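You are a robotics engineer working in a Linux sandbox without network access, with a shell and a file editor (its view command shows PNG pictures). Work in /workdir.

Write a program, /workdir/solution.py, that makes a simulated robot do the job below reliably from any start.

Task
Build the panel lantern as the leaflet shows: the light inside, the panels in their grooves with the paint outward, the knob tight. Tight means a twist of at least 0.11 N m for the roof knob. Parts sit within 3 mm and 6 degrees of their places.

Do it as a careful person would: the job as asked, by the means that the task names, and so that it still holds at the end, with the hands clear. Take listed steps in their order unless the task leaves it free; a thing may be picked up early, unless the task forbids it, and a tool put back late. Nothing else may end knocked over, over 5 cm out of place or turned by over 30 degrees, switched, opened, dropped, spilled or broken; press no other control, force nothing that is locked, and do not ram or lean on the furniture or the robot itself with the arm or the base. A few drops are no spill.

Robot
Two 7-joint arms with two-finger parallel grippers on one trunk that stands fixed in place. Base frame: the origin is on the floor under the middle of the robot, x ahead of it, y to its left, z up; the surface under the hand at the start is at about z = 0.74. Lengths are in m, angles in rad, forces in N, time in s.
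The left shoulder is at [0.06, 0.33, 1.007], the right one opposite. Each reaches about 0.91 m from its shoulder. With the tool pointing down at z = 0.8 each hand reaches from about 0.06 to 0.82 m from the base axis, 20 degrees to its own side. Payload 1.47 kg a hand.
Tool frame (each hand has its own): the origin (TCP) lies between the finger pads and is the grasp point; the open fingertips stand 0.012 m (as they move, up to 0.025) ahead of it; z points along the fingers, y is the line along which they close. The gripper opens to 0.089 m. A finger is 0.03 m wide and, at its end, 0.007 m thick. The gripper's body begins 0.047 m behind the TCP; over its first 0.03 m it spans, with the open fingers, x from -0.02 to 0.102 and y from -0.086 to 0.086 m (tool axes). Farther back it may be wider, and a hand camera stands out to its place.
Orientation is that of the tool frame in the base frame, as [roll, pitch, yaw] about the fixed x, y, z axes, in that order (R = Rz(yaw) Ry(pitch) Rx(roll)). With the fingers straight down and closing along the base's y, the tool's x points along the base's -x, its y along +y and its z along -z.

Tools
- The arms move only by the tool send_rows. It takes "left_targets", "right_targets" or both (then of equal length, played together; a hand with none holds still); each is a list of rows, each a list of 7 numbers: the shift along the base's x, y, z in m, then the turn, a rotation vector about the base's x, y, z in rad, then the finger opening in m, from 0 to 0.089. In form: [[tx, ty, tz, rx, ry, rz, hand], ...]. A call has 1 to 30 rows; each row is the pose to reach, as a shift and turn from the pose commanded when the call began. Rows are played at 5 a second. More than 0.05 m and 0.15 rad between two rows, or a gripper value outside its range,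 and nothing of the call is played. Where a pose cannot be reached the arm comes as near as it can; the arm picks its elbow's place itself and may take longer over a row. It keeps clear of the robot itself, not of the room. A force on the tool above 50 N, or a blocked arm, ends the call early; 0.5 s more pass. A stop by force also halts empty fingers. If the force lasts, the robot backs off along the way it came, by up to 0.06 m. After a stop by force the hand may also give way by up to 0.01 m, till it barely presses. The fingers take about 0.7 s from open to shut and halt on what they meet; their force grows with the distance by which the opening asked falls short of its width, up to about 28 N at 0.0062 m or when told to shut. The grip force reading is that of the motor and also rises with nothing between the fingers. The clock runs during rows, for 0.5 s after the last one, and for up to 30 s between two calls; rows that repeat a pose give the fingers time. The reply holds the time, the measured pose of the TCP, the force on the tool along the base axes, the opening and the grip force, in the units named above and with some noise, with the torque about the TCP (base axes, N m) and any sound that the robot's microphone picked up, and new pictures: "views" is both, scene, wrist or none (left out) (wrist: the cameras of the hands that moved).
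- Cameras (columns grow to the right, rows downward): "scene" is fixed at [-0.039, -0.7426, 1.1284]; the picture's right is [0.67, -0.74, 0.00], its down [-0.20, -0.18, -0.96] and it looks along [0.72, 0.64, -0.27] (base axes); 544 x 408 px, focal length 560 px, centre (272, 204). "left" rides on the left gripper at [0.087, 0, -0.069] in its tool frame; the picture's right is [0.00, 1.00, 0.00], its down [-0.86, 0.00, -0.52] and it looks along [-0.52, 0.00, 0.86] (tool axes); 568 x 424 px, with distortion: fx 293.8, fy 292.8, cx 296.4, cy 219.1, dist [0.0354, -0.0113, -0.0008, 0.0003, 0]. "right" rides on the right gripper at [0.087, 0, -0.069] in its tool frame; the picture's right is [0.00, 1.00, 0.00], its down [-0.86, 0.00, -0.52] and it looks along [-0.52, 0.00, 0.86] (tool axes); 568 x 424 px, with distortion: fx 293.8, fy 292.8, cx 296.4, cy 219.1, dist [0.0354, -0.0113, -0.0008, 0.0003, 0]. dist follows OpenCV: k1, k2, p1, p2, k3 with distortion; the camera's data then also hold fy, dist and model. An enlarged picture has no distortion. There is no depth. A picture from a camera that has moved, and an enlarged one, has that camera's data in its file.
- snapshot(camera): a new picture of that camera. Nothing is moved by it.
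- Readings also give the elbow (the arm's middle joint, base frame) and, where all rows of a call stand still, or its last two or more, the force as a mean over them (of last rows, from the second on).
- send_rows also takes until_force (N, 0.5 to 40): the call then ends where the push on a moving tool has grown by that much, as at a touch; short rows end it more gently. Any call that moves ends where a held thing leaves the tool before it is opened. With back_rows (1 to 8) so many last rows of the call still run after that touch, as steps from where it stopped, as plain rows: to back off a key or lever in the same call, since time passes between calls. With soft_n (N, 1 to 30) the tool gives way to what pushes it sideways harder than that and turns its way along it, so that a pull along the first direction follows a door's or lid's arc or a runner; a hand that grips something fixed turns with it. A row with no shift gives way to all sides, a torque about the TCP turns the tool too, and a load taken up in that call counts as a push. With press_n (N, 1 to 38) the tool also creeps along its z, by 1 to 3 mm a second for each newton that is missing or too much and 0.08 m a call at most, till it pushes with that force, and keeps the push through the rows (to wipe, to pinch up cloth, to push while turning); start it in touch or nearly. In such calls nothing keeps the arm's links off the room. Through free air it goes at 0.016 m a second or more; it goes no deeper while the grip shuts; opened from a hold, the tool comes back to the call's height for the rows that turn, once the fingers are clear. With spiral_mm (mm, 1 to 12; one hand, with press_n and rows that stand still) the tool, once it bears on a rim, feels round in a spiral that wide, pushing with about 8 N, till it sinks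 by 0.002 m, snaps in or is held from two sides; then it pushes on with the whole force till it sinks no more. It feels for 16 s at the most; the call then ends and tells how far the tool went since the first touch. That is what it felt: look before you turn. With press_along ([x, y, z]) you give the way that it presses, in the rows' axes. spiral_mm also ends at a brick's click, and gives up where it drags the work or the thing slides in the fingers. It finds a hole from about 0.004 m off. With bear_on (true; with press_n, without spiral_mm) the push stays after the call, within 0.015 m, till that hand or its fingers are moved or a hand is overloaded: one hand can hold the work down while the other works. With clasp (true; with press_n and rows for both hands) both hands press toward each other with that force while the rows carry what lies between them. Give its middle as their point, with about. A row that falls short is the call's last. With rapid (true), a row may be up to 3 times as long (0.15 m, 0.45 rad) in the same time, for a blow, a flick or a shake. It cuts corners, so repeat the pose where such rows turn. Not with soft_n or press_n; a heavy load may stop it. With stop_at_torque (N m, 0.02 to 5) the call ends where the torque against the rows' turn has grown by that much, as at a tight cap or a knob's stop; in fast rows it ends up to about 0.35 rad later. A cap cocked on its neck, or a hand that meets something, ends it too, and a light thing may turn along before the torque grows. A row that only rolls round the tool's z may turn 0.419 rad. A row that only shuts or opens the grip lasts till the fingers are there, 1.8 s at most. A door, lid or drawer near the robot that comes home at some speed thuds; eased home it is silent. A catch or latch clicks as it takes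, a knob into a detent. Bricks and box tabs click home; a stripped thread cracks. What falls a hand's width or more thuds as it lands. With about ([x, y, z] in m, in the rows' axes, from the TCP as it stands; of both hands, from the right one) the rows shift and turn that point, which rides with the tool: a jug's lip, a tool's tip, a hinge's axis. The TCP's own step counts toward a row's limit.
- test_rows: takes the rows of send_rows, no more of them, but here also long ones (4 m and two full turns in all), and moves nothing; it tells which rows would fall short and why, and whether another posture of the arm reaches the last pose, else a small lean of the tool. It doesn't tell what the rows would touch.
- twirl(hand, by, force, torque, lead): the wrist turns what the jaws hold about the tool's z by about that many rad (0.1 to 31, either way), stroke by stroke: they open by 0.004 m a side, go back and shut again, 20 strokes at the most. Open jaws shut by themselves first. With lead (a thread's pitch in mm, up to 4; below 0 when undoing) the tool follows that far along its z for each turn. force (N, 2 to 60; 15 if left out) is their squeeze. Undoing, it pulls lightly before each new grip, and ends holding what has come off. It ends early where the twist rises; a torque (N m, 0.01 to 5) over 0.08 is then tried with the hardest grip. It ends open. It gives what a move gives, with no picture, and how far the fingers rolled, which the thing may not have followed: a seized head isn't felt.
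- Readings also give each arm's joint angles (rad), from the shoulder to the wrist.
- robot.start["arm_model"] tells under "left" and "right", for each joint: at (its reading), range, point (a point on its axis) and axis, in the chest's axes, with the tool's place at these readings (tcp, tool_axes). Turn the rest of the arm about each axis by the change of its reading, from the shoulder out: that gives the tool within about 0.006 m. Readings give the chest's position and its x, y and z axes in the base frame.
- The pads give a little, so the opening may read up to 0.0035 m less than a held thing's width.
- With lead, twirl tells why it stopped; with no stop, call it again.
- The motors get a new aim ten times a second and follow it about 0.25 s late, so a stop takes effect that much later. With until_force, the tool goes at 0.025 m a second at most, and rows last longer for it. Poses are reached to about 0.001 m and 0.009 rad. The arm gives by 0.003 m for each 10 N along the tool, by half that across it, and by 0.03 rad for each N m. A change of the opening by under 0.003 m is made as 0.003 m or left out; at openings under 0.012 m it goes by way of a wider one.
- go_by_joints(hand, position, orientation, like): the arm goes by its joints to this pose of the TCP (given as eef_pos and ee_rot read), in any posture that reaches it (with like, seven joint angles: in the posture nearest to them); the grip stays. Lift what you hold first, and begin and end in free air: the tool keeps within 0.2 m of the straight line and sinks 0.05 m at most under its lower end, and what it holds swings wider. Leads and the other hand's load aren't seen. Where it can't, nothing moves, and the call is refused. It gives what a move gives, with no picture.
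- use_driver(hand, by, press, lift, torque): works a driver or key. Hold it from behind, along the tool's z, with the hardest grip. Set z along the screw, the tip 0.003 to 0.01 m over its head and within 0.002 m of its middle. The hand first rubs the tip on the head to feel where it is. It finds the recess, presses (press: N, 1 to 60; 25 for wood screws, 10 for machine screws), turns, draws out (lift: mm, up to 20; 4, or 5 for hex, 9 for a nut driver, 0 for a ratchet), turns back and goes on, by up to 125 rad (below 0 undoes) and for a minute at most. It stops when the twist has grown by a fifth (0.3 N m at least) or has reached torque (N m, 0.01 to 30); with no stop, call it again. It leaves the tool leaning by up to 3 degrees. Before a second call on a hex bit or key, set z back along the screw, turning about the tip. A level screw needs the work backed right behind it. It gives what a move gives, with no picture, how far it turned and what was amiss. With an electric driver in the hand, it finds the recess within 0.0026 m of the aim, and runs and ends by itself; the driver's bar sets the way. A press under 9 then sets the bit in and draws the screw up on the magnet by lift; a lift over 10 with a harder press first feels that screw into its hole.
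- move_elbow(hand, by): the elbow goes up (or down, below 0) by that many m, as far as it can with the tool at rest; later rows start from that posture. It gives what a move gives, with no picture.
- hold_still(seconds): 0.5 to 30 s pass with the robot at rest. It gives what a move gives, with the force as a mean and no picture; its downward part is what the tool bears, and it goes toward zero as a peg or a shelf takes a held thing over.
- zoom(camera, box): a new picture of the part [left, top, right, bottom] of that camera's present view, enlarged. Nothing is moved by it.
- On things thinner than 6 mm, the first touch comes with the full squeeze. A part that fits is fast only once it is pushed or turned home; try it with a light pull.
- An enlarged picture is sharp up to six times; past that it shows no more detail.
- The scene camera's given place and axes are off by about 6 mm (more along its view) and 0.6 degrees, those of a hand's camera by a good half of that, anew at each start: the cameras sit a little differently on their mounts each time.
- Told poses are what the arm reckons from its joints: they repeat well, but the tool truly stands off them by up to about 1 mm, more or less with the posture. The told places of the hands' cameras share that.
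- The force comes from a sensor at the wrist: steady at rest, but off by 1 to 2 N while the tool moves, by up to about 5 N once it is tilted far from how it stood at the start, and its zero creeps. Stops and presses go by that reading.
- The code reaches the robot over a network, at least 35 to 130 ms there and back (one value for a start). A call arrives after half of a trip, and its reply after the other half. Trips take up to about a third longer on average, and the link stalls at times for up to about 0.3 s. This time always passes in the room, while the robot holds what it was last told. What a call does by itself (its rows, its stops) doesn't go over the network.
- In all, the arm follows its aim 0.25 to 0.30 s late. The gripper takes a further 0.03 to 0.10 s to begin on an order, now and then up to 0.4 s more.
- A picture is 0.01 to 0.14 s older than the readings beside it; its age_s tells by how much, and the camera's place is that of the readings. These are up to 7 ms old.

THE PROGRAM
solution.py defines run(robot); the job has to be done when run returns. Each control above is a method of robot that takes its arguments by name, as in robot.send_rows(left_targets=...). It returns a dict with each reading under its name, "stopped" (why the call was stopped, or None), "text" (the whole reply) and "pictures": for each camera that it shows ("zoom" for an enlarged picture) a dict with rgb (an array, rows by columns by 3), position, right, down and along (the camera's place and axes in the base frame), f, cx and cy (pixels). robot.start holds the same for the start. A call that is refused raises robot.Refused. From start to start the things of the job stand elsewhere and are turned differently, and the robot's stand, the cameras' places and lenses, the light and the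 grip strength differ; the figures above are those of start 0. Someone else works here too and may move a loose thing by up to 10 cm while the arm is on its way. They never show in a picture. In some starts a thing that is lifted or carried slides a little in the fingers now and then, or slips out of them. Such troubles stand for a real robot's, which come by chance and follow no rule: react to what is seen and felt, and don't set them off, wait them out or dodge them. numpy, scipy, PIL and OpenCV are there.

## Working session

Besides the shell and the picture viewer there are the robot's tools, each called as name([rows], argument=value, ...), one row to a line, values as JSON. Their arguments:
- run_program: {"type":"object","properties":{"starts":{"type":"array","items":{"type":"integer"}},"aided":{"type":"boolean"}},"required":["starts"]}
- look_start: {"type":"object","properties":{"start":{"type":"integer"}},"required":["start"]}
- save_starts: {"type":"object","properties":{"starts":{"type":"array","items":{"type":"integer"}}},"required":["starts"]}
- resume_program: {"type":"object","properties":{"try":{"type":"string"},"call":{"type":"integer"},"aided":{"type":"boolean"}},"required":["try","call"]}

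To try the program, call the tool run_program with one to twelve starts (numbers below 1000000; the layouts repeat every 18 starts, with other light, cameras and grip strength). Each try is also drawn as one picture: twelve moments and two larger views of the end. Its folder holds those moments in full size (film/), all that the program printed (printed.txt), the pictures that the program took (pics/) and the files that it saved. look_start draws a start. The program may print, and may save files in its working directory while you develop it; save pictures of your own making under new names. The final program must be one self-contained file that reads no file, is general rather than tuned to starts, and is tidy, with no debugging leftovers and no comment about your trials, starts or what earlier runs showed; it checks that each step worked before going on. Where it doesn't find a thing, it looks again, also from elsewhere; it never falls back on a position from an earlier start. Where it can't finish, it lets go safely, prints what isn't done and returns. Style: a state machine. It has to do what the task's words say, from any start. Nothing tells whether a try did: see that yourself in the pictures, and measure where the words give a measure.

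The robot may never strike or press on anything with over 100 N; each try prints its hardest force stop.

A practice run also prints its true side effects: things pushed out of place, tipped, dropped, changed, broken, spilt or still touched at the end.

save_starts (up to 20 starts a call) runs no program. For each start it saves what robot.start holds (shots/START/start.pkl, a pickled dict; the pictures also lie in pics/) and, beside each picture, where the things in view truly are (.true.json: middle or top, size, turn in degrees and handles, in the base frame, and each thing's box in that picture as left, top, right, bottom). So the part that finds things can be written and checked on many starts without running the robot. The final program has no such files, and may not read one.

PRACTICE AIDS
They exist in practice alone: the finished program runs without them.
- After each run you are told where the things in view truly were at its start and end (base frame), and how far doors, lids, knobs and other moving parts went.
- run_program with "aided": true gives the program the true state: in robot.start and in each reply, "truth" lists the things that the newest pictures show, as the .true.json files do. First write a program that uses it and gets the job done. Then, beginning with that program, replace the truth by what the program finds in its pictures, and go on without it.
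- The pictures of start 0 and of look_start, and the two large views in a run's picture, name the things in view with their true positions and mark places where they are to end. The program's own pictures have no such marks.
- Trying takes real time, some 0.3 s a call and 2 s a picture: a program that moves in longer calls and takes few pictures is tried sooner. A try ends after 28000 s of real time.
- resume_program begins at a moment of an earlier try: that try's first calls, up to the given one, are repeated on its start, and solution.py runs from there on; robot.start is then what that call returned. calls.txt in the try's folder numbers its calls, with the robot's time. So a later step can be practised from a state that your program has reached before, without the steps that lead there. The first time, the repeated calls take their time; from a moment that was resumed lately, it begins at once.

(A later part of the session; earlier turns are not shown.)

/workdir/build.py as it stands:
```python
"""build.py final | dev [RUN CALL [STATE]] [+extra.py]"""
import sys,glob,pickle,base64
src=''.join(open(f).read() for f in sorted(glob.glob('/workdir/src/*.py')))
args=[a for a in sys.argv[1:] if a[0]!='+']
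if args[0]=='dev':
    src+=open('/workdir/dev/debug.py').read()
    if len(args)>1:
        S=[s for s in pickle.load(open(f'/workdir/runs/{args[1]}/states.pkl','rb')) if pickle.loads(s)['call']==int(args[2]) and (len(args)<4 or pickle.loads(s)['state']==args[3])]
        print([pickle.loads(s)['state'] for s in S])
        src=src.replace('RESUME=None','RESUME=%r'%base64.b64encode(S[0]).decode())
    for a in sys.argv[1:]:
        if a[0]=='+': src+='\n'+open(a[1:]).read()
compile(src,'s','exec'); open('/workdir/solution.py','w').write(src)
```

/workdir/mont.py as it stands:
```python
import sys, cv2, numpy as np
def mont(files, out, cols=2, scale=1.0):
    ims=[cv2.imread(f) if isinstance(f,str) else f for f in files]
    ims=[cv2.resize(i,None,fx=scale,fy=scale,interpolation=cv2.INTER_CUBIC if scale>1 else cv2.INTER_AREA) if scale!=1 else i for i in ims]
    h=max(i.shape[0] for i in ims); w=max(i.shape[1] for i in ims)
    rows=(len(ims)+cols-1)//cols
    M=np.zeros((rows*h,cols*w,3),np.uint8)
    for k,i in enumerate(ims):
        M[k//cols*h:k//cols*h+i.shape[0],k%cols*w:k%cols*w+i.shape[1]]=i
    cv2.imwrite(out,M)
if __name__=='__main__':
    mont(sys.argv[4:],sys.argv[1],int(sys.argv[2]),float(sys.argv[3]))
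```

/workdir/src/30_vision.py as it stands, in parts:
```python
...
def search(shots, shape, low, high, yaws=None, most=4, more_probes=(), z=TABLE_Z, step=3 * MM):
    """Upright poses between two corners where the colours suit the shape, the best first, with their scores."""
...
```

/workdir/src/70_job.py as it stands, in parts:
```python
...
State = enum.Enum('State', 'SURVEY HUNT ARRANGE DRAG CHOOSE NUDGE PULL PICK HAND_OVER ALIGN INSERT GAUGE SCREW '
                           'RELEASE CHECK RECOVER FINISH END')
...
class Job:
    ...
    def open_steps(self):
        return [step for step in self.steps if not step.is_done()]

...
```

run_program(starts=[236,237,238,239,240,241,242,243,244,245,246,247], aided=false)

```text
start 236: the program ran to its end; ended at 800 s after 424 calls; force stops 0; side effects: none; picture: runs/045_start236/film.png
truly, at the start (base frame, m): lantern base middle [0.643, -0.03, 0.751], turned -66.0 degrees; battery tea light middle [0.625, 0.255, 0.758], turned 122.0 degrees; grooved post middle [0.663, -0.207, 0.806], turned -91.0 degrees; grooved post middle [0.662, -0.267, 0.806], turned 89.0 degrees; grooved post middle [0.723, -0.208, 0.806], turned -1.0 degrees; grooved post middle [0.722, -0.268, 0.806], turned 179.0 degrees; poured panel middle [0.564, 0.13, 0.792], turned -94.0 degrees; poured panel middle [0.611, 0.127, 0.792], turned -94.0 degrees; poured panel middle [0.654, 0.124, 0.792], turned -94.0 degrees; poured panel middle [0.701, 0.121, 0.792], turned -94.0 degrees; lantern roof middle [0.552, -0.272, 0.76], turned 88.0 degrees; roof knob middle [0.632, -0.414, 0.754], turned 172.0 degrees; slotted block middle [0.632, 0.125, 0.751], turned -94.0 degrees
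truly, at the end (base frame, m): lantern base middle [0.59, -0.034, 0.751], turned -62.0 degrees; battery tea light middle [0.589, -0.034, 0.774], turned 89.0 degrees; grooved post middle [0.532, -0.016, 0.806], turned -61.0 degrees; grooved post middle [0.607, 0.025, 0.806], turned -152.0 degrees; grooved post middle [0.648, -0.051, 0.806], turned 119.0 degrees; grooved post middle [0.572, -0.092, 0.806], turned 28.0 degrees; poured panel middle [0.57, 0.005, 0.806], turned -151.0 degrees; poured panel middle [0.552, -0.053, 0.806], turned -62.0 degrees; poured panel middle [0.611, -0.071, 0.806], turned 29.0 degrees; poured panel middle [0.628, -0.013, 0.806], turned 119.0 degrees; lantern roof middle [0.59, -0.033, 0.872], turned 118.0 degrees; roof knob middle [0.59, -0.033, 0.895], turned -159.0 degrees
CHOOSE: the grooves of a post are not seen
The lantern is built.

start 237: the program ran to its end; ended at 919 s after 504 calls; force stops 0; side effects: none; picture: runs/045_start237/film.png
truly, at the start (base frame, m): lantern base middle [0.574, -0.025, 0.751], turned 171.0 degrees; battery tea light middle [0.723, 0.277, 0.758], turned 86.0 degrees; grooved post middle [0.633, -0.183, 0.806], turned -90.0 degrees; grooved post middle [0.633, -0.243, 0.806], turned 90.0 degrees; grooved post middle [0.693, -0.183, 0.806], turned 0.0 degrees; grooved post middle [0.693, -0.243, 0.806], turned -180.0 degrees; poured panel middle [0.499, 0.188, 0.792], turned -102.0 degrees; poured panel middle [0.545, 0.178, 0.792], turned -102.0 degrees; poured panel middle [0.587, 0.169, 0.792], turned -102.0 degrees; poured panel middle [0.633, 0.16, 0.792], turned -102.0 degrees; lantern roof middle [0.565, -0.362, 0.76], turned -14.0 degrees; roof knob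 middle [0.729, -0.324, 0.754], turned 134.0 degrees; slotted block middle [0.566, 0.174, 0.751], turned -102.0 degrees
truly, at the end (base frame, m): lantern base middle [0.582, -0.027, 0.751], turned 171.0 degrees; battery tea light middle [0.581, -0.027, 0.774], turned 46.0 degrees; grooved post middle [0.546, 0.023, 0.806], turned -98.0 degrees; grooved post middle [0.631, 0.009, 0.806], turned 171.0 degrees; grooved post middle [0.617, -0.076, 0.806], turned 81.0 degrees; grooved post middle [0.532, -0.062, 0.806], turned -9.0 degrees; poured panel middle [0.589, 0.016, 0.806], turned 171.0 degrees; poured panel middle [0.539, -0.02, 0.806], turned -99.0 degrees; poured panel middle [0.575, -0.069, 0.806], turned -9.0 degrees; poured panel middle [0.624, -0.034, 0.806], turned 80.0 degrees; lantern roof middle [0.582, -0.027, 0.872], turned -9.0 degrees; roof knob middle [0.582, -0.027, 0.895], turned 156.0 degrees
PICK: the right hand did not arrive: stopped in row 4 (right hand): the held thing left the tool; the commanded pose is now the measured one
The lantern is built.

start 238: the program ran to its end; ended at 929 s after 476 calls; force stops 0; side effects: none; picture: runs/045_start238/film.png
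truly, at the start (base frame, m): lantern base middle [0.698, -0.075, 0.751], turned -70.0 degrees; battery tea light middle [0.524, 0.0, 0.758], turned 5.0 degrees; grooved post middle [0.706, -0.298, 0.806], turned -87.0 degrees; grooved post middle [0.709, -0.358, 0.806], turned 93.0 degrees; grooved post middle [0.766, -0.295, 0.806], turned 3.0 degrees; grooved post middle [0.769, -0.354, 0.806], turned -177.0 degrees; poured panel middle [0.635, 0.147, 0.792], turned -103.0 degrees; poured panel middle [0.681, 0.137, 0.792], turned -103.0 degrees; poured panel middle [0.722, 0.127, 0.792], turned -103.0 degrees; poured panel middle [0.768, 0.117, 0.792], turned -103.0 degrees; lantern roof middle [0.586, -0.309, 0.76], turned -87.0 degrees; roof knob middle [0.502, -0.149, 0.754], turned 77.0 degrees; slotted block middle [0.701, 0.132, 0.751], turned -103.0 degrees; post block middle [0.737, -0.326, 0.752], turned -87.0 degrees
truly, at the end (base frame, m): lantern base middle [0.607, -0.01, 0.751], turned -75.0 degrees; battery tea light middle [0.607, -0.01, 0.774], turned -10.0 degrees; grooved post middle [0.638, 0.042, 0.806], turned -165.0 degrees; grooved post middle [0.555, 0.021, 0.806], turned -75.0 degrees; grooved post middle [0.576, -0.062, 0.806], turned 15.0 degrees; grooved post middle [0.659, -0.041, 0.806], turned 105.0 degrees; poured panel middle [0.597, 0.032, 0.806], turned -166.0 degrees; poured panel middle [0.565, -0.02, 0.806], turned -76.0 degrees; poured panel middle [0.617, -0.052, 0.806], turned 14.0 degrees; poured panel middle [0.649, 0.0, 0.806], turned 103.0 degrees; lantern roof middle [0.607, -0.01, 0.872], turned -77.0 degrees; roof knob middle [0.607, -0.01, 0.895], turned 90.0 degrees
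The lantern is built.

start 239: the program ran to its end; ended at 874 s after 466 calls; force stops 0; side effects: none; picture: runs/045_start239/film.png
truly, at the start (base frame, m): lantern base middle [0.601, -0.025, 0.751], turned 39.0 degrees; battery tea light middle [0.747, 0.016, 0.758], turned -132.0 degrees; grooved post middle [0.657, -0.255, 0.806], turned -83.0 degrees; grooved post middle [0.664, -0.314, 0.806], turned 97.0 degrees; grooved post middle [0.717, -0.248, 0.806], turned 7.0 degrees; grooved post middle [0.724, -0.307, 0.806], turned -173.0 degrees; poured panel middle [0.557, 0.193, 0.792], turned -97.0 degrees; poured panel middle [0.604, 0.187, 0.792], turned -97.0 degrees; poured panel middle [0.646, 0.182, 0.792], turned -97.0 degrees; poured panel middle [0.693, 0.176, 0.792], turned -97.0 degrees; lantern roof middle [0.524, -0.356, 0.76], turned 118.0 degrees; roof knob middle [0.557, -0.204, 0.754], turned -72.0 degrees; slotted block middle [0.625, 0.185, 0.751], turned -97.0 degrees
truly, at the end (base frame, m): lantern base middle [0.594, -0.019, 0.751], turned 30.0 degrees; battery tea light middle [0.593, -0.019, 0.774], turned -162.0 degrees; grooved post middle [0.61, 0.04, 0.806], turned -150.0 degrees; grooved post middle [0.535, -0.002, 0.806], turned -60.0 degrees; grooved post middle [0.578, -0.078, 0.806], turned 30.0 degrees; grooved post middle [0.653, -0.035, 0.806], turned 119.0 degrees; poured panel middle [0.573, 0.019, 0.806], turned -151.0 degrees; poured panel middle [0.556, -0.04, 0.806], turned -61.0 degrees; poured panel middle [0.615, -0.056, 0.806], turned 30.0 degrees; poured panel middle [0.631, 0.002, 0.806], turned 119.0 degrees; lantern roof middle [0.594, -0.019, 0.872], turned 120.0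 degrees; roof knob middle [0.594, -0.019, 0.895], turned -42.0 degrees
The lantern is built.

start 240: the program ran to its end; ended at 1349 s after 646 calls; force stops 0; side effects: none; picture: runs/045_start240/film.png
truly, at the start (base frame, m): lantern base middle [0.605, -0.035, 0.751], turned -99.0 degrees; battery tea light middle [0.466, 0.024, 0.758], turned -72.0 degrees; grooved post middle [0.699, -0.201, 0.806], turned -109.0 degrees; grooved post middle [0.679, -0.258, 0.806], turned 71.0 degrees; grooved post middle [0.755, -0.22, 0.806], turned -19.0 degrees; grooved post middle [0.736, -0.277, 0.806], turned 161.0 degrees; poured panel middle [0.527, 0.148, 0.792], turned -72.0 degrees; poured panel middle [0.572, 0.163, 0.792], turned -72.0 degrees; poured panel middle [0.613, 0.176, 0.792], turned -72.0 degrees; poured panel middle [0.657, 0.191, 0.792], turned -72.0 degrees; lantern roof middle [0.546, -0.288, 0.76], turned 62.0 degrees; roof knob middle [0.721, -0.083, 0.754], turned -58.0 degrees; slotted block middle [0.592, 0.169, 0.751], turned -72.0 degrees; post block middle [0.717, -0.239, 0.752], turned -109.0 degrees
truly, at the end (base frame, m): lantern base middle [0.587, -0.021, 0.751], turned -101.0 degrees; battery tea light middle [0.587, -0.02, 0.774], turned -83.0 degrees; grooved post middle [0.554, 0.03, 0.806], turned -102.0 degrees; grooved post middle [0.638, 0.013, 0.806], turned 168.0 degrees; grooved post middle [0.62, -0.072, 0.806], turned 79.0 degrees; grooved post middle [0.536, -0.054, 0.806], turned -11.0 degrees; poured panel middle [0.596, 0.021, 0.806], turned 168.0 degrees; poured panel middle [0.545, -0.011, 0.806], turned -102.0 degrees; poured panel middle [0.578, -0.063, 0.806], turned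 -12.0 degrees; poured panel middle [0.629, -0.03, 0.806], turned 78.0 degrees; lantern roof middle [0.587, -0.021, 0.872], turned 78.0 degrees; roof knob middle [0.587, -0.021, 0.895], turned -69.0 degrees
CHOOSE: the post block is not where it was
CHOOSE: the post block is not where it was
CHOOSE: the post is not where it was
ALIGN: the base is not where it was
ALIGN: the left hand did not arrive: stopped in row 19 (left hand): the held thing left the tool; the commanded pose is now the measured one
The lantern is built.

start 241: the program ran to its end; ended at 224 s after 128 calls; force stops 0; side effects: none; picture: runs/045_start241/film.png
truly, at the start (base frame, m): lantern base middle [0.681, -0.02, 0.751], turned 11.0 degrees; battery tea light middle [0.507, 0.061, 0.758], turned 95.0 degrees; grooved post middle [0.673, -0.19, 0.806], turned -90.0 degrees; grooved post middle [0.673, -0.25, 0.806], turned 90.0 degrees; grooved post middle [0.733, -0.19, 0.806], turned 0.0 degrees; grooved post middle [0.733, -0.25, 0.806], turned -180.0 degrees; poured panel middle [0.549, 0.215, 0.792], turned -117.0 degrees; poured panel middle [0.591, 0.193, 0.792], turned -117.0 degrees; poured panel middle [0.629, 0.174, 0.792], turned -117.0 degrees; poured panel middle [0.671, 0.152, 0.792], turned -117.0 degrees; lantern roof middle [0.527, -0.326, 0.76], turned 132.0 degrees; roof knob middle [0.603, -0.154, 0.754], turned -156.0 degrees; slotted block middle [0.61, 0.184, 0.751], turned -117.0 degrees
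truly, at the end (base frame, m): lantern base middle [0.619, 0.003, 0.751], turned 25.0 degrees; battery tea light middle [0.618, 0.002, 0.774], turned 88.0 degrees; grooved post middle [0.673, -0.19, 0.806], turned -90.0 degrees; grooved post middle [0.673, -0.25, 0.806], turned 90.0 degrees; grooved post middle [0.733, -0.19, 0.806], turned 0.0 degrees; grooved post middle [0.733, -0.25, 0.806], turned -180.0 degrees; poured panel middle [0.549, 0.215, 0.792], turned -117.0 degrees; poured panel middle [0.591, 0.193, 0.792], turned -117.0 degrees; poured panel middle [0.629, 0.174, 0.792], turned -117.0 degrees; poured panel middle [0.671, 0.152, 0.792], turned -117.0 degrees; lantern roof middle [0.527, -0.326, 0.76], turned 132.0 degrees; roof knob middle [0.603, -0.154, 0.754], turned -156.0 degrees
CHOOSE: the post block is not where it was
CHOOSE: the post block is not where it was
CHOOSE: the post block is not where it was
CHOOSE: the post block is not where it was
CHOOSE: the post block is not where it was
CHOOSE: the post block is not where it was
CHOOSE: the post block is not where it was
CHOOSE: the post block is not where it was
CHOOSE: the post block is not where it was
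CHOOSE: the post block is not where it was
Not done: post 1, post 2, post 3, post 4, panel 1, panel 2, panel 3, panel 4, the roof, the knob.

start 242: the program ran to its end; ended at 859 s after 438 calls; force stops 0; side effects: none; picture: runs/045_start242/film.png
truly, at the start (base frame, m): lantern base middle [0.664, -0.064, 0.751], turned 115.0 degrees; battery tea light middle [0.5, -0.096, 0.758], turned -17.0 degrees; grooved post middle [0.675, -0.222, 0.806], turned -86.0 degrees; grooved post middle [0.679, -0.282, 0.806], turned 94.0 degrees; grooved post middle [0.735, -0.218, 0.806], turned 4.0 degrees; grooved post middle [0.739, -0.278, 0.806], turned -176.0 degrees; poured panel middle [0.572, 0.19, 0.792], turned -120.0 degrees; poured panel middle [0.613, 0.167, 0.792], turned -120.0 degrees; poured panel middle [0.65, 0.145, 0.792], turned -120.0 degrees; poured panel middle [0.691, 0.122, 0.792], turned -120.0 degrees; lantern roof middle [0.548, -0.361, 0.76], turned -119.0 degrees; roof knob middle [0.816, -0.411, 0.754], turned 58.0 degrees; slotted block middle [0.632, 0.156, 0.751], turned -120.0 degrees; post block middle [0.707, -0.25, 0.752], turned -86.0 degrees
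truly, at the end (base frame, m): lantern base middle [0.607, -0.009, 0.751], turned 110.0 degrees; battery tea light middle [0.606, -0.01, 0.774], turned -27.0 degrees; grooved post middle [0.552, 0.018, 0.806], turned -70.0 degrees; grooved post middle [0.633, 0.046, 0.806], turned -160.0 degrees; grooved post middle [0.662, -0.035, 0.806], turned 110.0 degrees; grooved post middle [0.58, -0.064, 0.806], turned 20.0 degrees; poured panel middle [0.593, 0.032, 0.806], turned -161.0 degrees; poured panel middle [0.566, -0.022, 0.806], turned -71.0 degrees; poured panel middle [0.621, -0.049, 0.806], turned 19.0 degrees; poured panel middle [0.647, 0.006, 0.806], turned 109.0 degrees; lantern roof middle [0.607, -0.009, 0.872], turned -71.0 degrees; roof knob middle [0.607, -0.009, 0.895], turned 47.0 degrees
PICK: the roof is not where it was
The lantern is built.

start 243: the program ran to its end; ended at 709 s after 336 calls; force stops 0; side effects: none; picture: runs/045_start243/film.png
truly, at the start (base frame, m): lantern base middle [0.629, -0.02, 0.751], turned -168.0 degrees; battery tea light middle [0.479, 0.265, 0.758], turned -89.0 degrees; grooved post middle [0.608, -0.225, 0.806], turned -79.0 degrees; grooved post middle [0.619, -0.284, 0.806], turned 101.0 degrees; grooved post middle [0.667, -0.214, 0.806], turned 11.0 degrees; grooved post middle [0.678, -0.273, 0.806], turned -169.0 degrees; poured panel middle [0.576, 0.14, 0.792], turned -67.0 degrees; poured panel middle [0.62, 0.158, 0.792], turned -67.0 degrees; poured panel middle [0.659, 0.175, 0.792], turned -67.0 degrees; poured panel middle [0.703, 0.193, 0.792], turned -67.0 degrees; lantern roof middle [0.489, -0.316, 0.76], turned 93.0 degrees; roof knob middle [0.663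, -0.399, 0.754], turned -88.0 degrees; slotted block middle [0.64, 0.166, 0.751], turned -67.0 degrees
truly, at the end (base frame, m): lantern base middle [0.609, -0.011, 0.751], turned -167.0 degrees; battery tea light middle [0.609, -0.01, 0.774], turned -136.0 degrees; grooved post middle [0.642, 0.04, 0.806], turned -167.0 degrees; grooved post middle [0.558, 0.022, 0.806], turned -77.0 degrees; grooved post middle [0.577, -0.062, 0.806], turned 13.0 degrees; grooved post middle [0.661, -0.044, 0.806], turned 103.0 degrees; poured panel middle [0.6, 0.031, 0.806], turned -167.0 degrees; poured panel middle [0.567, -0.021, 0.806], turned -77.0 degrees; poured panel middle [0.619, -0.053, 0.806], turned 13.0 degrees; poured panel middle [0.651, -0.002, 0.806], turned 103.0 degrees; lantern roof middle [0.609, -0.011, 0.872], turned 103.0 degrees; roof knob middle [0.609, -0.011, 0.895], turned -74.0 degrees
The lantern is built.

start 244: the program ran to its end; ended at 1342 s after 519 calls; force stops 0; side effects: none; picture: runs/045_start244/film.png
truly, at the start (base frame, m): lantern base middle [0.652, -0.023, 0.751], turned -109.0 degrees; battery tea light middle [0.478, 0.125, 0.758], turned -147.0 degrees; grooved post middle [0.66, -0.208, 0.806], turned -85.0 degrees; grooved post middle [0.665, -0.268, 0.806], turned 95.0 degrees; grooved post middle [0.72, -0.203, 0.806], turned 5.0 degrees; grooved post middle [0.725, -0.263, 0.806], turned -175.0 degrees; poured panel middle [0.595, 0.15, 0.792], turned -98.0 degrees; poured panel middle [0.642, 0.143, 0.792], turned -98.0 degrees; poured panel middle [0.685, 0.137, 0.792], turned -98.0 degrees; poured panel middle [0.731, 0.13, 0.792], turned -98.0 degrees; lantern roof middle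 [0.521, -0.246, 0.76], turned 16.0 degrees; roof knob middle [0.753, -0.35, 0.754], turned 25.0 degrees; slotted block middle [0.663, 0.14, 0.751], turned -98.0 degrees
truly, at the end (base frame, m): lantern base middle [0.599, 0.004, 0.751], turned -113.0 degrees; battery tea light middle [0.598, 0.005, 0.774], turned -140.0 degrees; grooved post middle [0.577, 0.061, 0.806], turned -113.0 degrees; grooved post middle [0.656, 0.026, 0.806], turned 157.0 degrees; grooved post middle [0.621, -0.052, 0.806], turned 67.0 degrees; grooved post middle [0.542, -0.018, 0.806], turned -23.0 degrees; poured panel middle [0.616, 0.044, 0.806], turned 157.0 degrees; poured panel middle [0.559, 0.021, 0.806], turned -113.0 degrees; poured panel middle [0.582, -0.035, 0.806], turned -23.0 degrees; poured panel middle [0.638, -0.014, 0.806], turned 67.0 degrees; lantern roof middle [0.599, 0.004, 0.872], turned 67.0 degrees; roof knob middle [0.599, 0.004, 0.895], turned -148.0 degrees
ALIGN: the right hand lost what it held
SCREW: the knob is not tight in its place
ALIGN: the right hand does not reach where it should
ALIGN: the right hand does not reach where it should
CHOOSE: the knob is not where it was
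The lantern is built.

start 245: the program ran to its end; ended at 784 s after 415 calls; force stops 0; side effects: none; picture: runs/045_start245/film.png
truly, at the start (base frame, m): lantern base middle [0.55, 0.006, 0.751], turned -79.0 degrees; battery tea light middle [0.59, 0.259, 0.758], turned 178.0 degrees; grooved post middle [0.657, -0.17, 0.806], turned -88.0 degrees; grooved post middle [0.659, -0.23, 0.806], turned 92.0 degrees; grooved post middle [0.717, -0.168, 0.806], turned 2.0 degrees; grooved post middle [0.719, -0.228, 0.806], turned -178.0 degrees; poured panel middle [0.504, 0.166, 0.792], turned -94.0 degrees; poured panel middle [0.551, 0.163, 0.792], turned -94.0 degrees; poured panel middle [0.593, 0.16, 0.792], turned -94.0 degrees; poured panel middle [0.641, 0.157, 0.792], turned -94.0 degrees; lantern roof middle [0.571, -0.392, 0.76], turned 5.0 degrees; roof knob middle [0.658, -0.093, 0.754], turned 75.0 degrees; slotted block middle [0.572, 0.162, 0.751], turned -94.0 degrees; post block middle [0.688, -0.199, 0.752], turned -88.0 degrees
truly, at the end (base frame, m): lantern base middle [0.549, 0.006, 0.751], turned -86.0 degrees; battery tea light middle [0.549, 0.007, 0.774], turned 64.0 degrees; grooved post middle [0.503, 0.046, 0.806], turned -86.0 degrees; grooved post middle [0.589, 0.052, 0.806], turned -176.0 degrees; grooved post middle [0.595, -0.033, 0.806], turned 94.0 degrees; grooved post middle [0.51, -0.04, 0.806], turned 4.0 degrees; poured panel middle [0.546, 0.05, 0.806], turned -176.0 degrees; poured panel middle [0.506, 0.003, 0.806], turned -85.0 degrees; poured panel middle [0.553, -0.037, 0.806], turned 4.0 degrees; poured panel middle [0.593, 0.009, 0.806], turned 94.0 degrees; lantern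 roof middle [0.549, 0.006, 0.872], turned 5.0 degrees; roof knob middle [0.549, 0.006, 0.895], turned 111.0 degrees
CHOOSE: the grooves of a post are not seen
PICK: the roof is not where it was
The lantern is built.

start 246: the program ran to its end; ended at 1013 s after 532 calls; force stops 0; side effects: none; picture: runs/045_start246/film.png
truly, at the start (base frame, m): lantern base middle [0.651, -0.071, 0.751], turned -82.0 degrees; battery tea light middle [0.524, 0.01, 0.758], turned -82.0 degrees; grooved post middle [0.721, -0.196, 0.806], turned -93.0 degrees; grooved post middle [0.718, -0.256, 0.806], turned 87.0 degrees; grooved post middle [0.781, -0.199, 0.806], turned -3.0 degrees; grooved post middle [0.778, -0.259, 0.806], turned 177.0 degrees; poured panel middle [0.612, 0.136, 0.792], turned -117.0 degrees; poured panel middle [0.655, 0.115, 0.792], turned -117.0 degrees; poured panel middle [0.693, 0.096, 0.792], turned -117.0 degrees; poured panel middle [0.735, 0.075, 0.792], turned -117.0 degrees; lantern roof middle [0.559, -0.419, 0.76], turned -123.0 degrees; roof knob middle [0.743, -0.412, 0.754], turned -36.0 degrees; post block middle [0.75, -0.228, 0.752], turned -93.0 degrees; slotted block middle [0.674, 0.106, 0.751], turned -117.0 degrees
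truly, at the end (base frame, m): lantern base middle [0.594, -0.039, 0.751], turned -66.0 degrees; battery tea light middle [0.593, -0.039, 0.774], turned -149.0 degrees; grooved post middle [0.537, -0.016, 0.806], turned -66.0 degrees; grooved post middle [0.616, 0.018, 0.806], turned -156.0 degrees; grooved post middle [0.651, -0.061, 0.806], turned 114.0 degrees; grooved post middle [0.572, -0.095, 0.806], turned 23.0 degrees; poured panel middle [0.577, 0.001, 0.806], turned -157.0 degrees; poured panel middle [0.554, -0.056, 0.806], turned -67.0 degrees; poured panel middle [0.611, -0.078, 0.806], turned 23.0 degrees; poured panel middle [0.634, -0.021, 0.806], turned 114.0 degrees; lantern roof middle [0.594, -0.039, 0.872], turned -66.0 degrees; roof knob middle [0.594, -0.039, 0.895], turned -13.0 degrees
GAUGE: the panel does not touch down where it should
GAUGE: the panel does not touch down where it should
The lantern is built.

start 247: the program ran to its end; ended at 762 s after 380 calls; force stops 0; side effects: none; picture: runs/045_start247/film.png
truly, at the start (base frame, m): lantern base middle [0.567, -0.204, 0.751], turned -20.0 degrees; battery tea light middle [0.611, 0.225, 0.758], turned 18.0 degrees; grooved post middle [0.699, -0.232, 0.806], turned -81.0 degrees; grooved post middle [0.709, -0.292, 0.806], turned 99.0 degrees; grooved post middle [0.758, -0.223, 0.806], turned 9.0 degrees; grooved post middle [0.768, -0.282, 0.806], turned -171.0 degrees; poured panel middle [0.607, 0.113, 0.792], turned -122.0 degrees; poured panel middle [0.646, 0.087, 0.792], turned -122.0 degrees; poured panel middle [0.683, 0.064, 0.792], turned -122.0 degrees; poured panel middle [0.723, 0.039, 0.792], turned -122.0 degrees; lantern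 roof middle [0.613, -0.47, 0.76], turned 7.0 degrees; roof knob middle [0.619, -0.33, 0.754], turned -112.0 degrees; slotted block middle [0.665, 0.076, 0.751], turned -122.0 degrees; post block middle [0.734, -0.257, 0.752], turned -81.0 degrees
truly, at the end (base frame, m): lantern base middle [0.548, -0.076, 0.751], turned -6.0 degrees; battery tea light middle [0.547, -0.076, 0.774], turned -17.0 degrees; grooved post middle [0.595, -0.038, 0.806], turned 174.0 degrees; grooved post middle [0.51, -0.029, 0.806], turned -96.0 degrees; grooved post middle [0.501, -0.115, 0.806], turned -6.0 degrees; grooved post middle [0.586, -0.124, 0.806], turned 84.0 degrees; poured panel middle [0.553, -0.034, 0.806], turned 174.0 degrees; poured panel middle [0.505, -0.072, 0.806], turned -96.0 degrees; poured panel middle [0.543, -0.119, 0.806], turned -6.0 degrees; poured panel middle [0.591, -0.081, 0.806], turned 83.0 degrees; lantern roof middle [0.548, -0.076, 0.872], turned -5.0 degrees; roof knob middle [0.548, -0.076, 0.895], turned -87.0 degrees
The lantern is built.
```

```bash
cd /workdir; cp solution.py /tmp/solution_045.py; ls runs/045_start241/pics/*.png | tail -12; tail -30 runs/045_start241/calls.txt | tr '\n' ';'; F=$(ls runs/045_start241/pics/*.png | tail -9); python3 mont.py /tmp/m1.png 3 0.6 $F; cat dev/off.py
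```

```text
runs/045_start241/pics/125_right.png
runs/045_start241/pics/127_left.png
runs/045_start241/pics/131_zoom.png
runs/045_start241/pics/133_right.png
runs/045_start241/pics/135_left.png
runs/045_start241/pics/139_zoom.png
runs/045_start241/pics/141_right.png
runs/045_start241/pics/143_left.png
runs/045_start241/pics/147_zoom.png
runs/045_start241/pics/149_right.png
runs/045_start241/pics/151_left.png
runs/045_start241/pics/155_zoom.png
99 178.8 s zoom;100 181.0 s send_rows;101 181.0 s snapshot;102 183.8 s send_rows;103 183.8 s snapshot;104 186.9 s send_rows;105 189.1 s send_rows;106 189.2 s zoom;107 191.4 s send_rows;108 191.4 s snapshot;109 194.2 s send_rows;110 194.3 s snapshot;111 197.4 s send_rows;112 199.6 s send_rows;113 199.7 s zoom;114 202.0 s send_rows;115 202.1 s snapshot;116 204.9 s send_rows;117 204.9 s snapshot;118 208.2 s send_rows;119 210.4 s send_rows;120 210.4 s zoom;121 212.7 s send_rows;122 212.7 s snapshot;123 215.5 s send_rows;124 215.6 s snapshot;125 218.7 s send_rows;126 220.9 s send_rows;127 220.9 s zoom;128 224.0 s send_rows;import sys,pickle,glob,time,numpy as np,cv2
sys.path[:0]=['/workdir','/workdir/dev']
from mont import mont
def load(*nums):
    g={}
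    src=''.join(open(f).read() for f in sorted(glob.glob('/workdir/src/*.py')) if not nums or int(f.split('/')[-1][:2]) in nums)
    open('/tmp/sol_off.py','w').write(src)
    exec(compile(src,'/tmp/sol_off.py','exec'),g); return g
class FakeArm:
    def __init__(s,tool,gap=0.089): s.pose=tool; s.gap=gap; s.mount=np.eye(4); s.table_colour=None
NAMES={'base':'lantern base','roof':'lantern roof','post block':'post block','panel block':'slotted block','light':'battery tea light','knob':'roof knob','post':'grooved post','panel':'poured panel'}
def draw(g,shot,items,k=2,things=()):
    im=cv2.resize(shot.rgb[...,::-1].astype(np.uint8),None,fx=k,fy=k,interpolation=cv2.INTER_CUBIC)
    for shape,m in items:
        if len(shape.edges): pts=g['visible_edges'](shot,shape,m,things)[0]
        else: pts=np.array([p for c,p in shape.probes])
        for p in shot.project(g['carry'](m,pts)): cv2.circle(im,tuple(np.round(((p+.5)*k-.5)*16).astype(int).tolist()),18,(0,0,255),-1,cv2.LINE_AA,4)
    return im
```

View /tmp/m1.png

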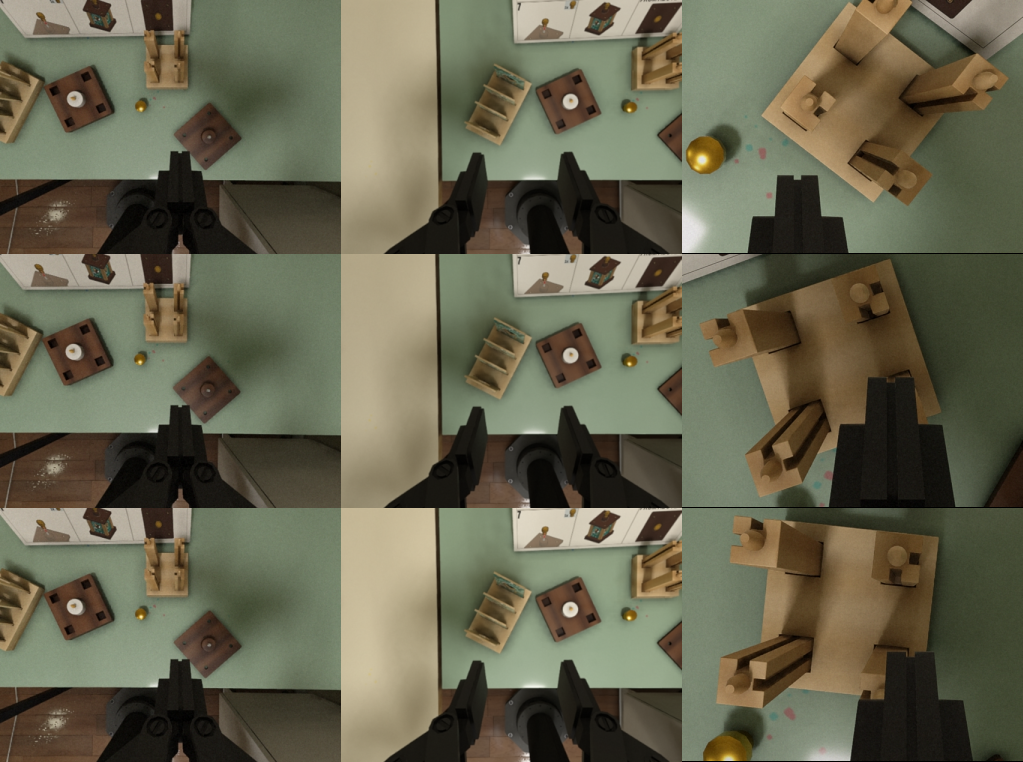

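```bash
cd /workdir; cat dev/one.py; cat > dev/two.py <<'E'
_c2=Job.choose
def _choose2(self):
    if len(self.open_steps())<=9 or self.troubles>3: return State.END
    return _c2(self)
Job.choose=_choose2
E
python3 build.py dev +dev/two.py
```

```text
_ck=Job.check
def _check(self):
    r=_ck(self); log('STOP AFTER CHECK'); return State.END
Job.check=_check
```

run_program(starts=[241,240], aided=true)

```text
start 241: the program ran to its end; ended at 163 s after 87 calls; force stops 0; side effects: none; picture: runs/046_start241/film.png
truly, at the start (base frame, m): lantern base middle [0.681, -0.02, 0.751], turned 11.0 degrees; battery tea light middle [0.507, 0.061, 0.758], turned 95.0 degrees; grooved post middle [0.673, -0.19, 0.806], turned -90.0 degrees; grooved post middle [0.673, -0.25, 0.806], turned 90.0 degrees; grooved post middle [0.733, -0.19, 0.806], turned 0.0 degrees; grooved post middle [0.733, -0.25, 0.806], turned -180.0 degrees; poured panel middle [0.549, 0.215, 0.792], turned -117.0 degrees; poured panel middle [0.591, 0.193, 0.792], turned -117.0 degrees; poured panel middle [0.629, 0.174, 0.792], turned -117.0 degrees; poured panel middle [0.671, 0.152, 0.792], turned -117.0 degrees; lantern roof middle [0.527, -0.326, 0.76], turned 132.0 degrees; roof knob middle [0.603, -0.154, 0.754], turned -156.0 degrees; slotted block middle [0.61, 0.184, 0.751], turned -117.0 degrees
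truly, at the end (base frame, m): lantern base middle [0.62, 0.009, 0.751], turned 27.0 degrees; battery tea light middle [0.619, 0.008, 0.774], turned 89.0 degrees; grooved post middle [0.673, -0.19, 0.806], turned -90.0 degrees; grooved post middle [0.673, -0.25, 0.806], turned 90.0 degrees; grooved post middle [0.733, -0.19, 0.806], turned 0.0 degrees; grooved post middle [0.733, -0.25, 0.806], turned -180.0 degrees; poured panel middle [0.549, 0.215, 0.792], turned -117.0 degrees; poured panel middle [0.591, 0.193, 0.792], turned -117.0 degrees; poured panel middle [0.629, 0.174, 0.792], turned -117.0 degrees; poured panel middle [0.671, 0.152, 0.792], turned -117.0 degrees; lantern roof middle [0.527, -0.326, 0.76], turned 132.0 degrees; roof knob middle [0.603, -0.154, 0.754], turned -156.0 degrees; slotted block middle [0.61, 0.184, 0.751], turned -117.0 degrees; post block middle [0.703, -0.22, 0.752], turned -90.0 degrees
CHOOSE: the post block is not where it was
CHOOSE: the post block is not where it was
CHOOSE: the post block is not where it was
CHOOSE: the post block is not where it was

start 240: the program ran to its end; ended at 700 s after 290 calls; force stops 0; side effects: none; picture: runs/046_start240/film.png
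truly, at the start (base frame, m): lantern base middle [0.605, -0.035, 0.751], turned -99.0 degrees; battery tea light middle [0.466, 0.024, 0.758], turned -72.0 degrees; grooved post middle [0.699, -0.201, 0.806], turned -109.0 degrees; grooved post middle [0.679, -0.258, 0.806], turned 71.0 degrees; grooved post middle [0.755, -0.22, 0.806], turned -19.0 degrees; grooved post middle [0.736, -0.277, 0.806], turned 161.0 degrees; poured panel middle [0.527, 0.148, 0.792], turned -72.0 degrees; poured panel middle [0.572, 0.163, 0.792], turned -72.0 degrees; poured panel middle [0.613, 0.176, 0.792], turned -72.0 degrees; poured panel middle [0.657, 0.191, 0.792], turned -72.0 degrees; lantern roof middle [0.546, -0.288, 0.76], turned 62.0 degrees; roof knob middle [0.721, -0.083, 0.754], turned -58.0 degrees; slotted block middle [0.592, 0.169, 0.751], turned -72.0 degrees; post block middle [0.717, -0.239, 0.752], turned -109.0 degrees
truly, at the end (base frame, m): lantern base middle [0.588, -0.021, 0.751], turned -99.0 degrees; battery tea light middle [0.587, -0.02, 0.774], turned -80.0 degrees; grooved post middle [0.699, -0.201, 0.806], turned -109.0 degrees; grooved post middle [0.679, -0.258, 0.806], turned 71.0 degrees; grooved post middle [0.636, 0.016, 0.806], turned 171.0 degrees; grooved post middle [0.736, -0.277, 0.806], turned 161.0 degrees; poured panel middle [0.527, 0.148, 0.792], turned -72.0 degrees; poured panel middle [0.572, 0.163, 0.792], turned -72.0 degrees; poured panel middle [0.613, 0.176, 0.792], turned -72.0 degrees; poured panel middle [0.657, 0.191, 0.792], turned -72.0 degrees; lantern roof middle [0.546, -0.288, 0.76], turned 62.0 degrees; roof knob middle [0.721, -0.083, 0.754], turned -58.0 degrees; slotted block middle [0.592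, 0.169, 0.751], turned -72.0 degrees; post block middle [0.717, -0.239, 0.752], turned -109.0 degrees; lantern leaflet middle [0.902, -0.041, 0.873], turned -90.0 degrees
CHOOSE: the post block is not where it was
CHOOSE: the post is not where it was
```

```bash
cd /workdir; for r in 241 240; do grep -E "post block|TROUBLE|mount|MOUNT|fit post" runs/046_start$r/log.txt | cut -c1-150 | head -24; echo; done; ls runs/046_start241/ov*|tail -12|tr '\n' ' '
```

```text
  9   16.5     fit base [9] share 0.99 n 161 d (-0.85 1.01 0.00 | 0.00 0.00 -0.19) at 683.1 -19.9 740.0 mount (0.12 -0.10 3.42 | -0.10 -0.18 -0.00) T 
 11   18.8     fit base [9, 11] share 1.00 n 320 d (-1.22 0.15 0.00 | 0.00 0.00 0.01) at 681.9 -20.0 740.0 mount (-0.36 1.34 3.12 | -0.03 -0.18 -0.03)
 13   21.2     fit base [9, 11, 13] share 0.96 n 500 d (-0.19 0.27 0.00 | 0.00 0.00 0.34) at 681.7 -19.8 740.0 mount (-1.18 2.25 3.04 | 0.17 -0.07 -0.
 15   26.1     fit base [9, 11, 13, 15] share 0.96 n 657 d (-0.09 0.03 0.00 | 0.00 0.00 0.32) at 681.6 -19.8 740.0 mount (-1.01 2.84 2.87 | 0.30 -0.13
 17   28.6     fit base [9, 11, 13, 15, 17] share 0.92 n 835 d (-0.09 0.32 0.00 | 0.00 0.00 -0.55) at 681.4 -19.5 740.0 mount (-0.82 0.87 2.81 | -0.09
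 20   37.7     fit base [20] share 1.00 n 162 d (-1.44 -1.57 0.00 | 0.00 0.00 -0.13) at 679.6 -23.9 740.0 mount (-0.20 0.03 -4.92 | 0.22 -0.17 -0.00) 
 22   40.1     fit base [20, 22] share 0.98 n 320 d (-1.07 3.23 0.00 | 0.00 0.00 0.06) at 677.9 -21.0 740.0 mount (-1.31 2.85 -5.18 | 0.20 -0.31 0.00)
 24   42.6     fit base [20, 22, 24] share 0.74 n 500 d (1.31 0.17 0.00 | 0.00 0.00 -0.61) at 679.2 -20.6 740.0 mount (-2.45 2.64 -4.50 | 0.37 -0.27 0
 26   47.5     fit base [20, 22, 24, 26] share 0.77 n 655 d (-0.11 -0.11 0.00 | 0.00 0.00 0.15) at 679.1 -20.7 740.0 mount (-4.80 1.05 -4.36 | -0.01 0
 28   50.0     fit base [20, 22, 24, 26, 28] share 0.74 n 806 d (0.54 -0.76 0.00 | 0.00 0.00 -2.52) at 679.7 -21.3 740.0 mount (-0.55 1.23 -4.50 | 0.1
 28   50.0     fit post block [3] share 0.80 n 51 d (-1.66 -4.96 0.02 | 0.00 0.00 -2.22) at 686.3 -224.0 740.0 T 16.7 4.0 -0.0 y2 t0
 28   50.0     fit post block [3] share 0.63 n 27 d (1.67 -1.05 0.07 | 0.00 0.00 -4.06) at 578.0 199.3 740.1 T 125.0 -419.3 -0.1 y30 t0
 28   50.0     fit post block [3] share 0.63 n 27 d (1.69 -1.07 0.09 | 0.00 0.00 -4.00) at 578.1 199.3 740.1 T 124.9 -419.3 -0.1 y30 t0
 28   50.0     fit post block [6] share 0.93 n 28 d (-0.68 1.38 -0.04 | 0.00 0.00 -1.30) at 577.0 202.5 740.0 T 126.0 -422.5 0.0 y27 t0
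 28   50.0     fit post block [6] share 0.93 n 27 d (-0.60 1.34 -0.04 | 0.00 0.00 -1.43) at 577.1 202.5 740.0 T 125.9 -422.5 0.0 y27 t0
 28   50.0     fit post block [6] share 0.89 n 28 d (2.57 3.34 -0.07 | 0.00 0.00 -1.33) at 622.8 178.9 739.9 T 80.2 -398.9 0.1 y27 t0
 28   50.0     fit post block [6] share 0.87 n 23 d (7.97 3.09 -0.05 | 0.00 0.00 -1.48) at 627.5 176.3 740.0 T 75.5 -396.3 0.0 y27 t0
 62  127.0     fit post block [62] share 0.49 n 39 d (-1.33 4.40 0.19 | 0.00 0.00 2.52) at 685.2 -219.5 740.2 T 17.8 -0.5 -0.2 y-0 t0
 62  127.0 TROUBLE the post block is not where it was
 66  131.9     fit post block [64] share 0.56 n 50 d (2.40 -1.62 -0.02 | 0.00 0.00 0.73) at 688.7 -225.7 740.0 T 14.3 5.7 0.0 y1 t0
 66  131.9     fit post block [66] share 0.78 n 51 d (-0.66 0.71 0.01 | 0.00 0.00 -0.06) at 685.7 -223.2 740.0 T 17.3 3.2 -0.0 y2 t0
 69  137.2     fit post block [69] share 0.59 n 39 d (-1.14 4.55 -0.04 | 0.00 0.00 2.24) at 685.4 -219.4 740.0 T 17.6 -0.6 0.0 y-0 t0
 69  137.2 TROUBLE the post block is not where it was
 73  142.2     fit post block [71] share 0.65 n 52 d (0.86 4.17 -0.07 | 0.00 0.00 2.25) at 687.4 -219.8 739.9 T 15.6 -0.2 0.1 y-0 t0

  9   18.0     fit base [9] share 1.00 n 161 d (0.57 -0.99 0.00 | 0.00 0.00 -0.14) at 601.6 -36.2 740.0 mount (-0.10 0.35 -5.68 | -0.01 0.09 0.01) T 3
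 11   20.5     fit base [9, 11] share 1.00 n 321 d (3.39 1.91 0.00 | 0.00 0.00 0.13) at 605.2 -34.9 740.0 mount (0.06 -3.23 -6.27 | 0.04 0.19 -0.10) T
 13   23.0     fit base [9, 11, 13] share 1.00 n 483 d (-0.27 -0.20 0.00 | 0.00 0.00 -0.38) at 604.9 -35.1 740.0 mount (0.63 -3.45 -6.38 | -0.07 0.02 
 15   27.9     fit base [9, 11, 13, 15] share 0.99 n 640 d (0.10 0.19 0.00 | 0.00 0.00 0.40) at 605.1 -34.9 740.0 mount (-0.26 -3.00 -6.41 | 0.07 0.25
 17   30.6     fit base [9, 11, 13, 15, 17] share 0.99 n 791 d (0.02 -0.05 0.00 | 0.00 0.00 -0.02) at 605.1 -34.9 740.0 mount (-0.32 -2.81 -6.45 | 0.1
 20   39.9     fit base [20] share 1.00 n 160 d (-2.39 -2.05 0.00 | 0.00 0.00 0.08) at 608.9 -37.1 740.0 mount (-0.25 -0.04 -1.33 | -0.03 -0.13 -0.01)
 22   42.4     fit base [20, 22] share 0.99 n 319 d (-4.93 3.33 0.00 | 0.00 0.00 0.25) at 604.5 -33.0 740.0 mount (-1.51 4.75 -0.87 | -0.27 -0.06 -0.2
 24   45.0     fit base [20, 22, 24] share 0.97 n 479 d (0.86 -0.50 0.00 | 0.00 0.00 1.64) at 605.3 -33.6 740.0 mount (-2.75 3.91 -0.81 | -0.27 0.39 -
 26   50.0     fit base [20, 22, 24, 26] share 0.92 n 633 d (-0.21 -0.01 0.00 | 0.00 0.00 -0.33) at 605.1 -33.6 740.0 mount (0.25 1.79 -0.80 | -0.78 -
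 28   52.6     fit base [20, 22, 24, 26, 28] share 0.93 n 768 d (-0.05 -0.00 0.00 | 0.00 0.00 -0.30) at 605.0 -33.6 740.0 mount (-0.19 1.96 -0.65 | -0
 28   52.6     fit post block [3] share 0.90 n 42 d (-0.95 1.29 0.13 | 0.00 0.00 -0.53) at 554.7 156.9 740.1 T 162.3 -395.9 -0.1 y-38 t0
 28   52.6     fit post block [3] share 0.88 n 42 d (-0.91 6.39 0.15 | 0.00 0.00 -0.42) at 553.0 161.7 740.2 T 164.0 -400.7 -0.2 y-39 t0
 28   52.6     fit post block [6] share 0.88 n 43 d (-1.20 0.64 -0.07 | 0.00 0.00 -1.86) at 554.6 156.2 739.9 T 162.4 -395.2 0.1 y-37 t0
 28   52.6     fit post block [6] share 0.87 n 39 d (-1.22 0.48 -0.05 | 0.00 0.00 -1.71) at 554.7 156.0 739.9 T 162.3 -395.0 0.1 y-37 t0
 28   52.6     fit post block [3] share 0.72 n 50 d (2.58 -0.92 -0.10 | 0.00 0.00 1.14) at 720.2 -241.7 739.9 T -3.2 2.7 0.1 y-2 t0
 28   52.6     fit post block [3] share 0.70 n 50 d (2.58 -0.92 -0.10 | 0.00 0.00 1.14) at 720.2 -241.7 739.9 T -3.2 2.7 0.1 y-2 t0
 28   52.6     fit post block [6] share 0.75 n 36 d (-0.84 0.57 0.24 | 0.00 0.00 -0.95) at 717.4 -239.2 740.2 T -0.4 0.2 -0.2 y-0 t0
 28   52.6     fit post block [6] share 0.75 n 36 d (-0.84 0.57 0.24 | 0.00 0.00 -0.95) at 717.4 -239.2 740.2 T -0.4 0.2 -0.2 y-0 t0
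 28   52.6     fit post block [3] share 0.93 n 28 d (2.57 0.99 0.34 | 0.00 0.00 0.06) at 600.1 172.8 740.3 T 116.9 -411.8 -0.3 y-39 t0
 28   52.6     fit post block [3] share 0.86 n 29 d (2.59 6.51 0.37 | 0.00 0.00 0.01) at 598.2 178.0 740.4 T 118.8 -417.0 -0.4 y-39 t0
 28   52.6     fit post block [6] share 0.73 n 41 d (4.25 -0.42 -0.00 | 0.00 0.00 -1.10) at 602.1 172.1 740.0 T 114.9 -411.1 0.0 y-38 t0
 28   52.6     fit post block [6] share 0.80 n 30 d (-4.47 -0.34 -0.03 | 0.00 0.00 -1.66) at 593.9 169.1 740.0 T 123.1 -408.1 0.0 y-37 t0
 66  131.8     fit post block [66] share 0.59 n 39 d (-0.56 -0.75 0.00 | 0.00 0.00 0.13) at 554.4 156.0 740.0 T?
 66  131.8 TROUBLE the post block is not where it was

runs/046_start241/ov_062.jpg runs/046_start241/ov_064.jpg runs/046_start241/ov_066.jpg runs/046_start241/ov_069.jpg runs/046_start241/ov_071.jpg runs/046_start241/ov_073.jpg runs/046_start241/ov_076.jpg runs/046_start241/ov_078.jpg runs/046_start241/ov_080.jpg runs/046_start241/ov_083.jpg runs/046_start241/ov_085.jpg runs/046_start241/ov_087.jpg 
```

```bash
cd /workdir; grep -E "^ (24|26|28) .*mount" runs/046_start241/log.txt | cut -c1-230; python3 - <<'E'
import glob,re
rows=[]
for f in sorted(glob.glob('/workdir/runs/0[234]*/log.txt')):
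    L=[l for l in open(f) if 'mount' in l and re.search(r'\[\d+, \d+, \d+, \d+, \d+\]',l)]
    for l in L[:2]:
        rows.append((float(re.search(r'share (\S+)',l).group(1)),f.split('/')[-2],l[l.index('mount'):].strip()))
rows.sort(); print(len(rows))
for r in rows[:16]: print(r)
import numpy as np; print(np.percentile([r[0] for r in rows],[10,25,50,75]))
E
python3 mont.py /tmp/m1.png 3 0.7 runs/046_start241/ov_{020,022,024,026,028,003}.jpg 2>&1 | tail -1; ls runs/046_start241/ov_0[0-2]*
```

```text
 24   42.6     fit base [20, 22, 24] share 0.74 n 500 d (1.31 0.17 0.00 | 0.00 0.00 -0.61) at 679.2 -20.6 740.0 mount (-2.45 2.64 -4.50 | 0.37 -0.27 0.70) T 1.8 0.6 0.0 y0 t0
 26   47.5     fit base [20, 22, 24, 26] share 0.77 n 655 d (-0.11 -0.11 0.00 | 0.00 0.00 0.15) at 679.1 -20.7 740.0 mount (-4.80 1.05 -4.36 | -0.01 0.32 0.43) T 1.9 0.7 0.0 y-0 t0
 28   50.0     fit base [20, 22, 24, 26, 28] share 0.74 n 806 d (0.54 -0.76 0.00 | 0.00 0.00 -2.52) at 679.7 -21.3 740.0 mount (-0.55 1.23 -4.50 | 0.17 -0.55 2.90) T 1.3 1.3 0.0 y3 t0
168
(0.72, '041_start221', 'mount (2.96 4.37 -3.32 | 0.70 0.02 -0.13) T -1.3 0.9 0.0 y-0 t0')
(0.74, '046_start241', 'mount (-0.55 1.23 -4.50 | 0.17 -0.55 2.90) T 1.3 1.3 0.0 y3 t0')
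(0.76, '028_start10', 'mount (-1.50 2.82 6.48 | 0.78 0.50 -0.32) T 0.5 -0.3 0.0 y0 t0')
(0.77, '027_start10', 'mount (-0.93 2.92 6.39 | 0.83 0.37 0.02) T 0.4 -0.3 0.0 y0 t0')
(0.81, '023_start12', 'mount (-2.23 2.18 -2.42 | 0.33 0.00 -0.35) T 1.5 -0.1 0.0 y-0 t0')
(0.81, '028_start9', 'mount (-1.86 4.99 1.81 | 0.03 0.22 -0.13) T 1.6 0.8 0.0 y-0 t0')
(0.82, '032_start111', 'mount (2.20 0.30 0.71 | 0.02 -0.16 0.28) T -0.2 1.5 0.0 y0 t0')
(0.83, '032_start116', 'mount (-1.80 -3.56 -3.39 | 0.10 -0.21 0.11) T -0.8 0.3 0.0 y0 t0')
(0.85, '023_start5', 'mount (4.71 -4.06 -9.27 | -0.37 -0.43 -0.57) T 0.7 0.5 0.0 y-0 t0')
(0.85, '027_start8', 'mount (-1.14 2.86 -1.48 | -0.32 -0.24 0.49) T -0.6 1.1 0.0 y1 t0')
(0.86, '027_start9', 'mount (-2.57 5.11 1.65 | 0.03 0.33 -0.30) T 1.6 0.5 0.0 y-0 t0')
(0.86, '028_start14', 'mount (0.50 -2.62 9.17 | 0.06 0.29 1.18) T -0.7 0.5 0.0 y0 t0')
(0.86, '028_start8', 'mount (-2.23 3.53 -1.52 | -0.15 -0.01 0.44) T -0.7 1.0 0.0 y1 t0')
(0.86, '032_start115', 'mount (-2.60 -3.94 0.02 | -0.31 0.43 -1.39) T -0.2 0.2 0.0 y-1 t0')
(0.87, '028_start12', 'mount (-1.62 3.66 -2.18 | 0.65 -0.14 0.66) T 1.4 0.2 0.0 y1 t0')
(0.87, '043_start226', 'mount (0.73 5.03 -2.34 | 0.31 -0.15 1.05) T -0.2 -0.5 0.0 y1 t0')
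[0.887 0.92  0.96  0.97 ]

runs/046_start241/ov_006.jpg
runs/046_start241/ov_009.jpg
runs/046_start241/ov_011.jpg
runs/046_start241/ov_013.jpg
runs/046_start241/ov_015.jpg
runs/046_start241/ov_017.jpg
runs/046_start241/ov_020.jpg
runs/046_start241/ov_022.jpg
runs/046_start241/ov_024.jpg
runs/046_start241/ov_026.jpg
runs/046_start241/ov_028.jpg
```

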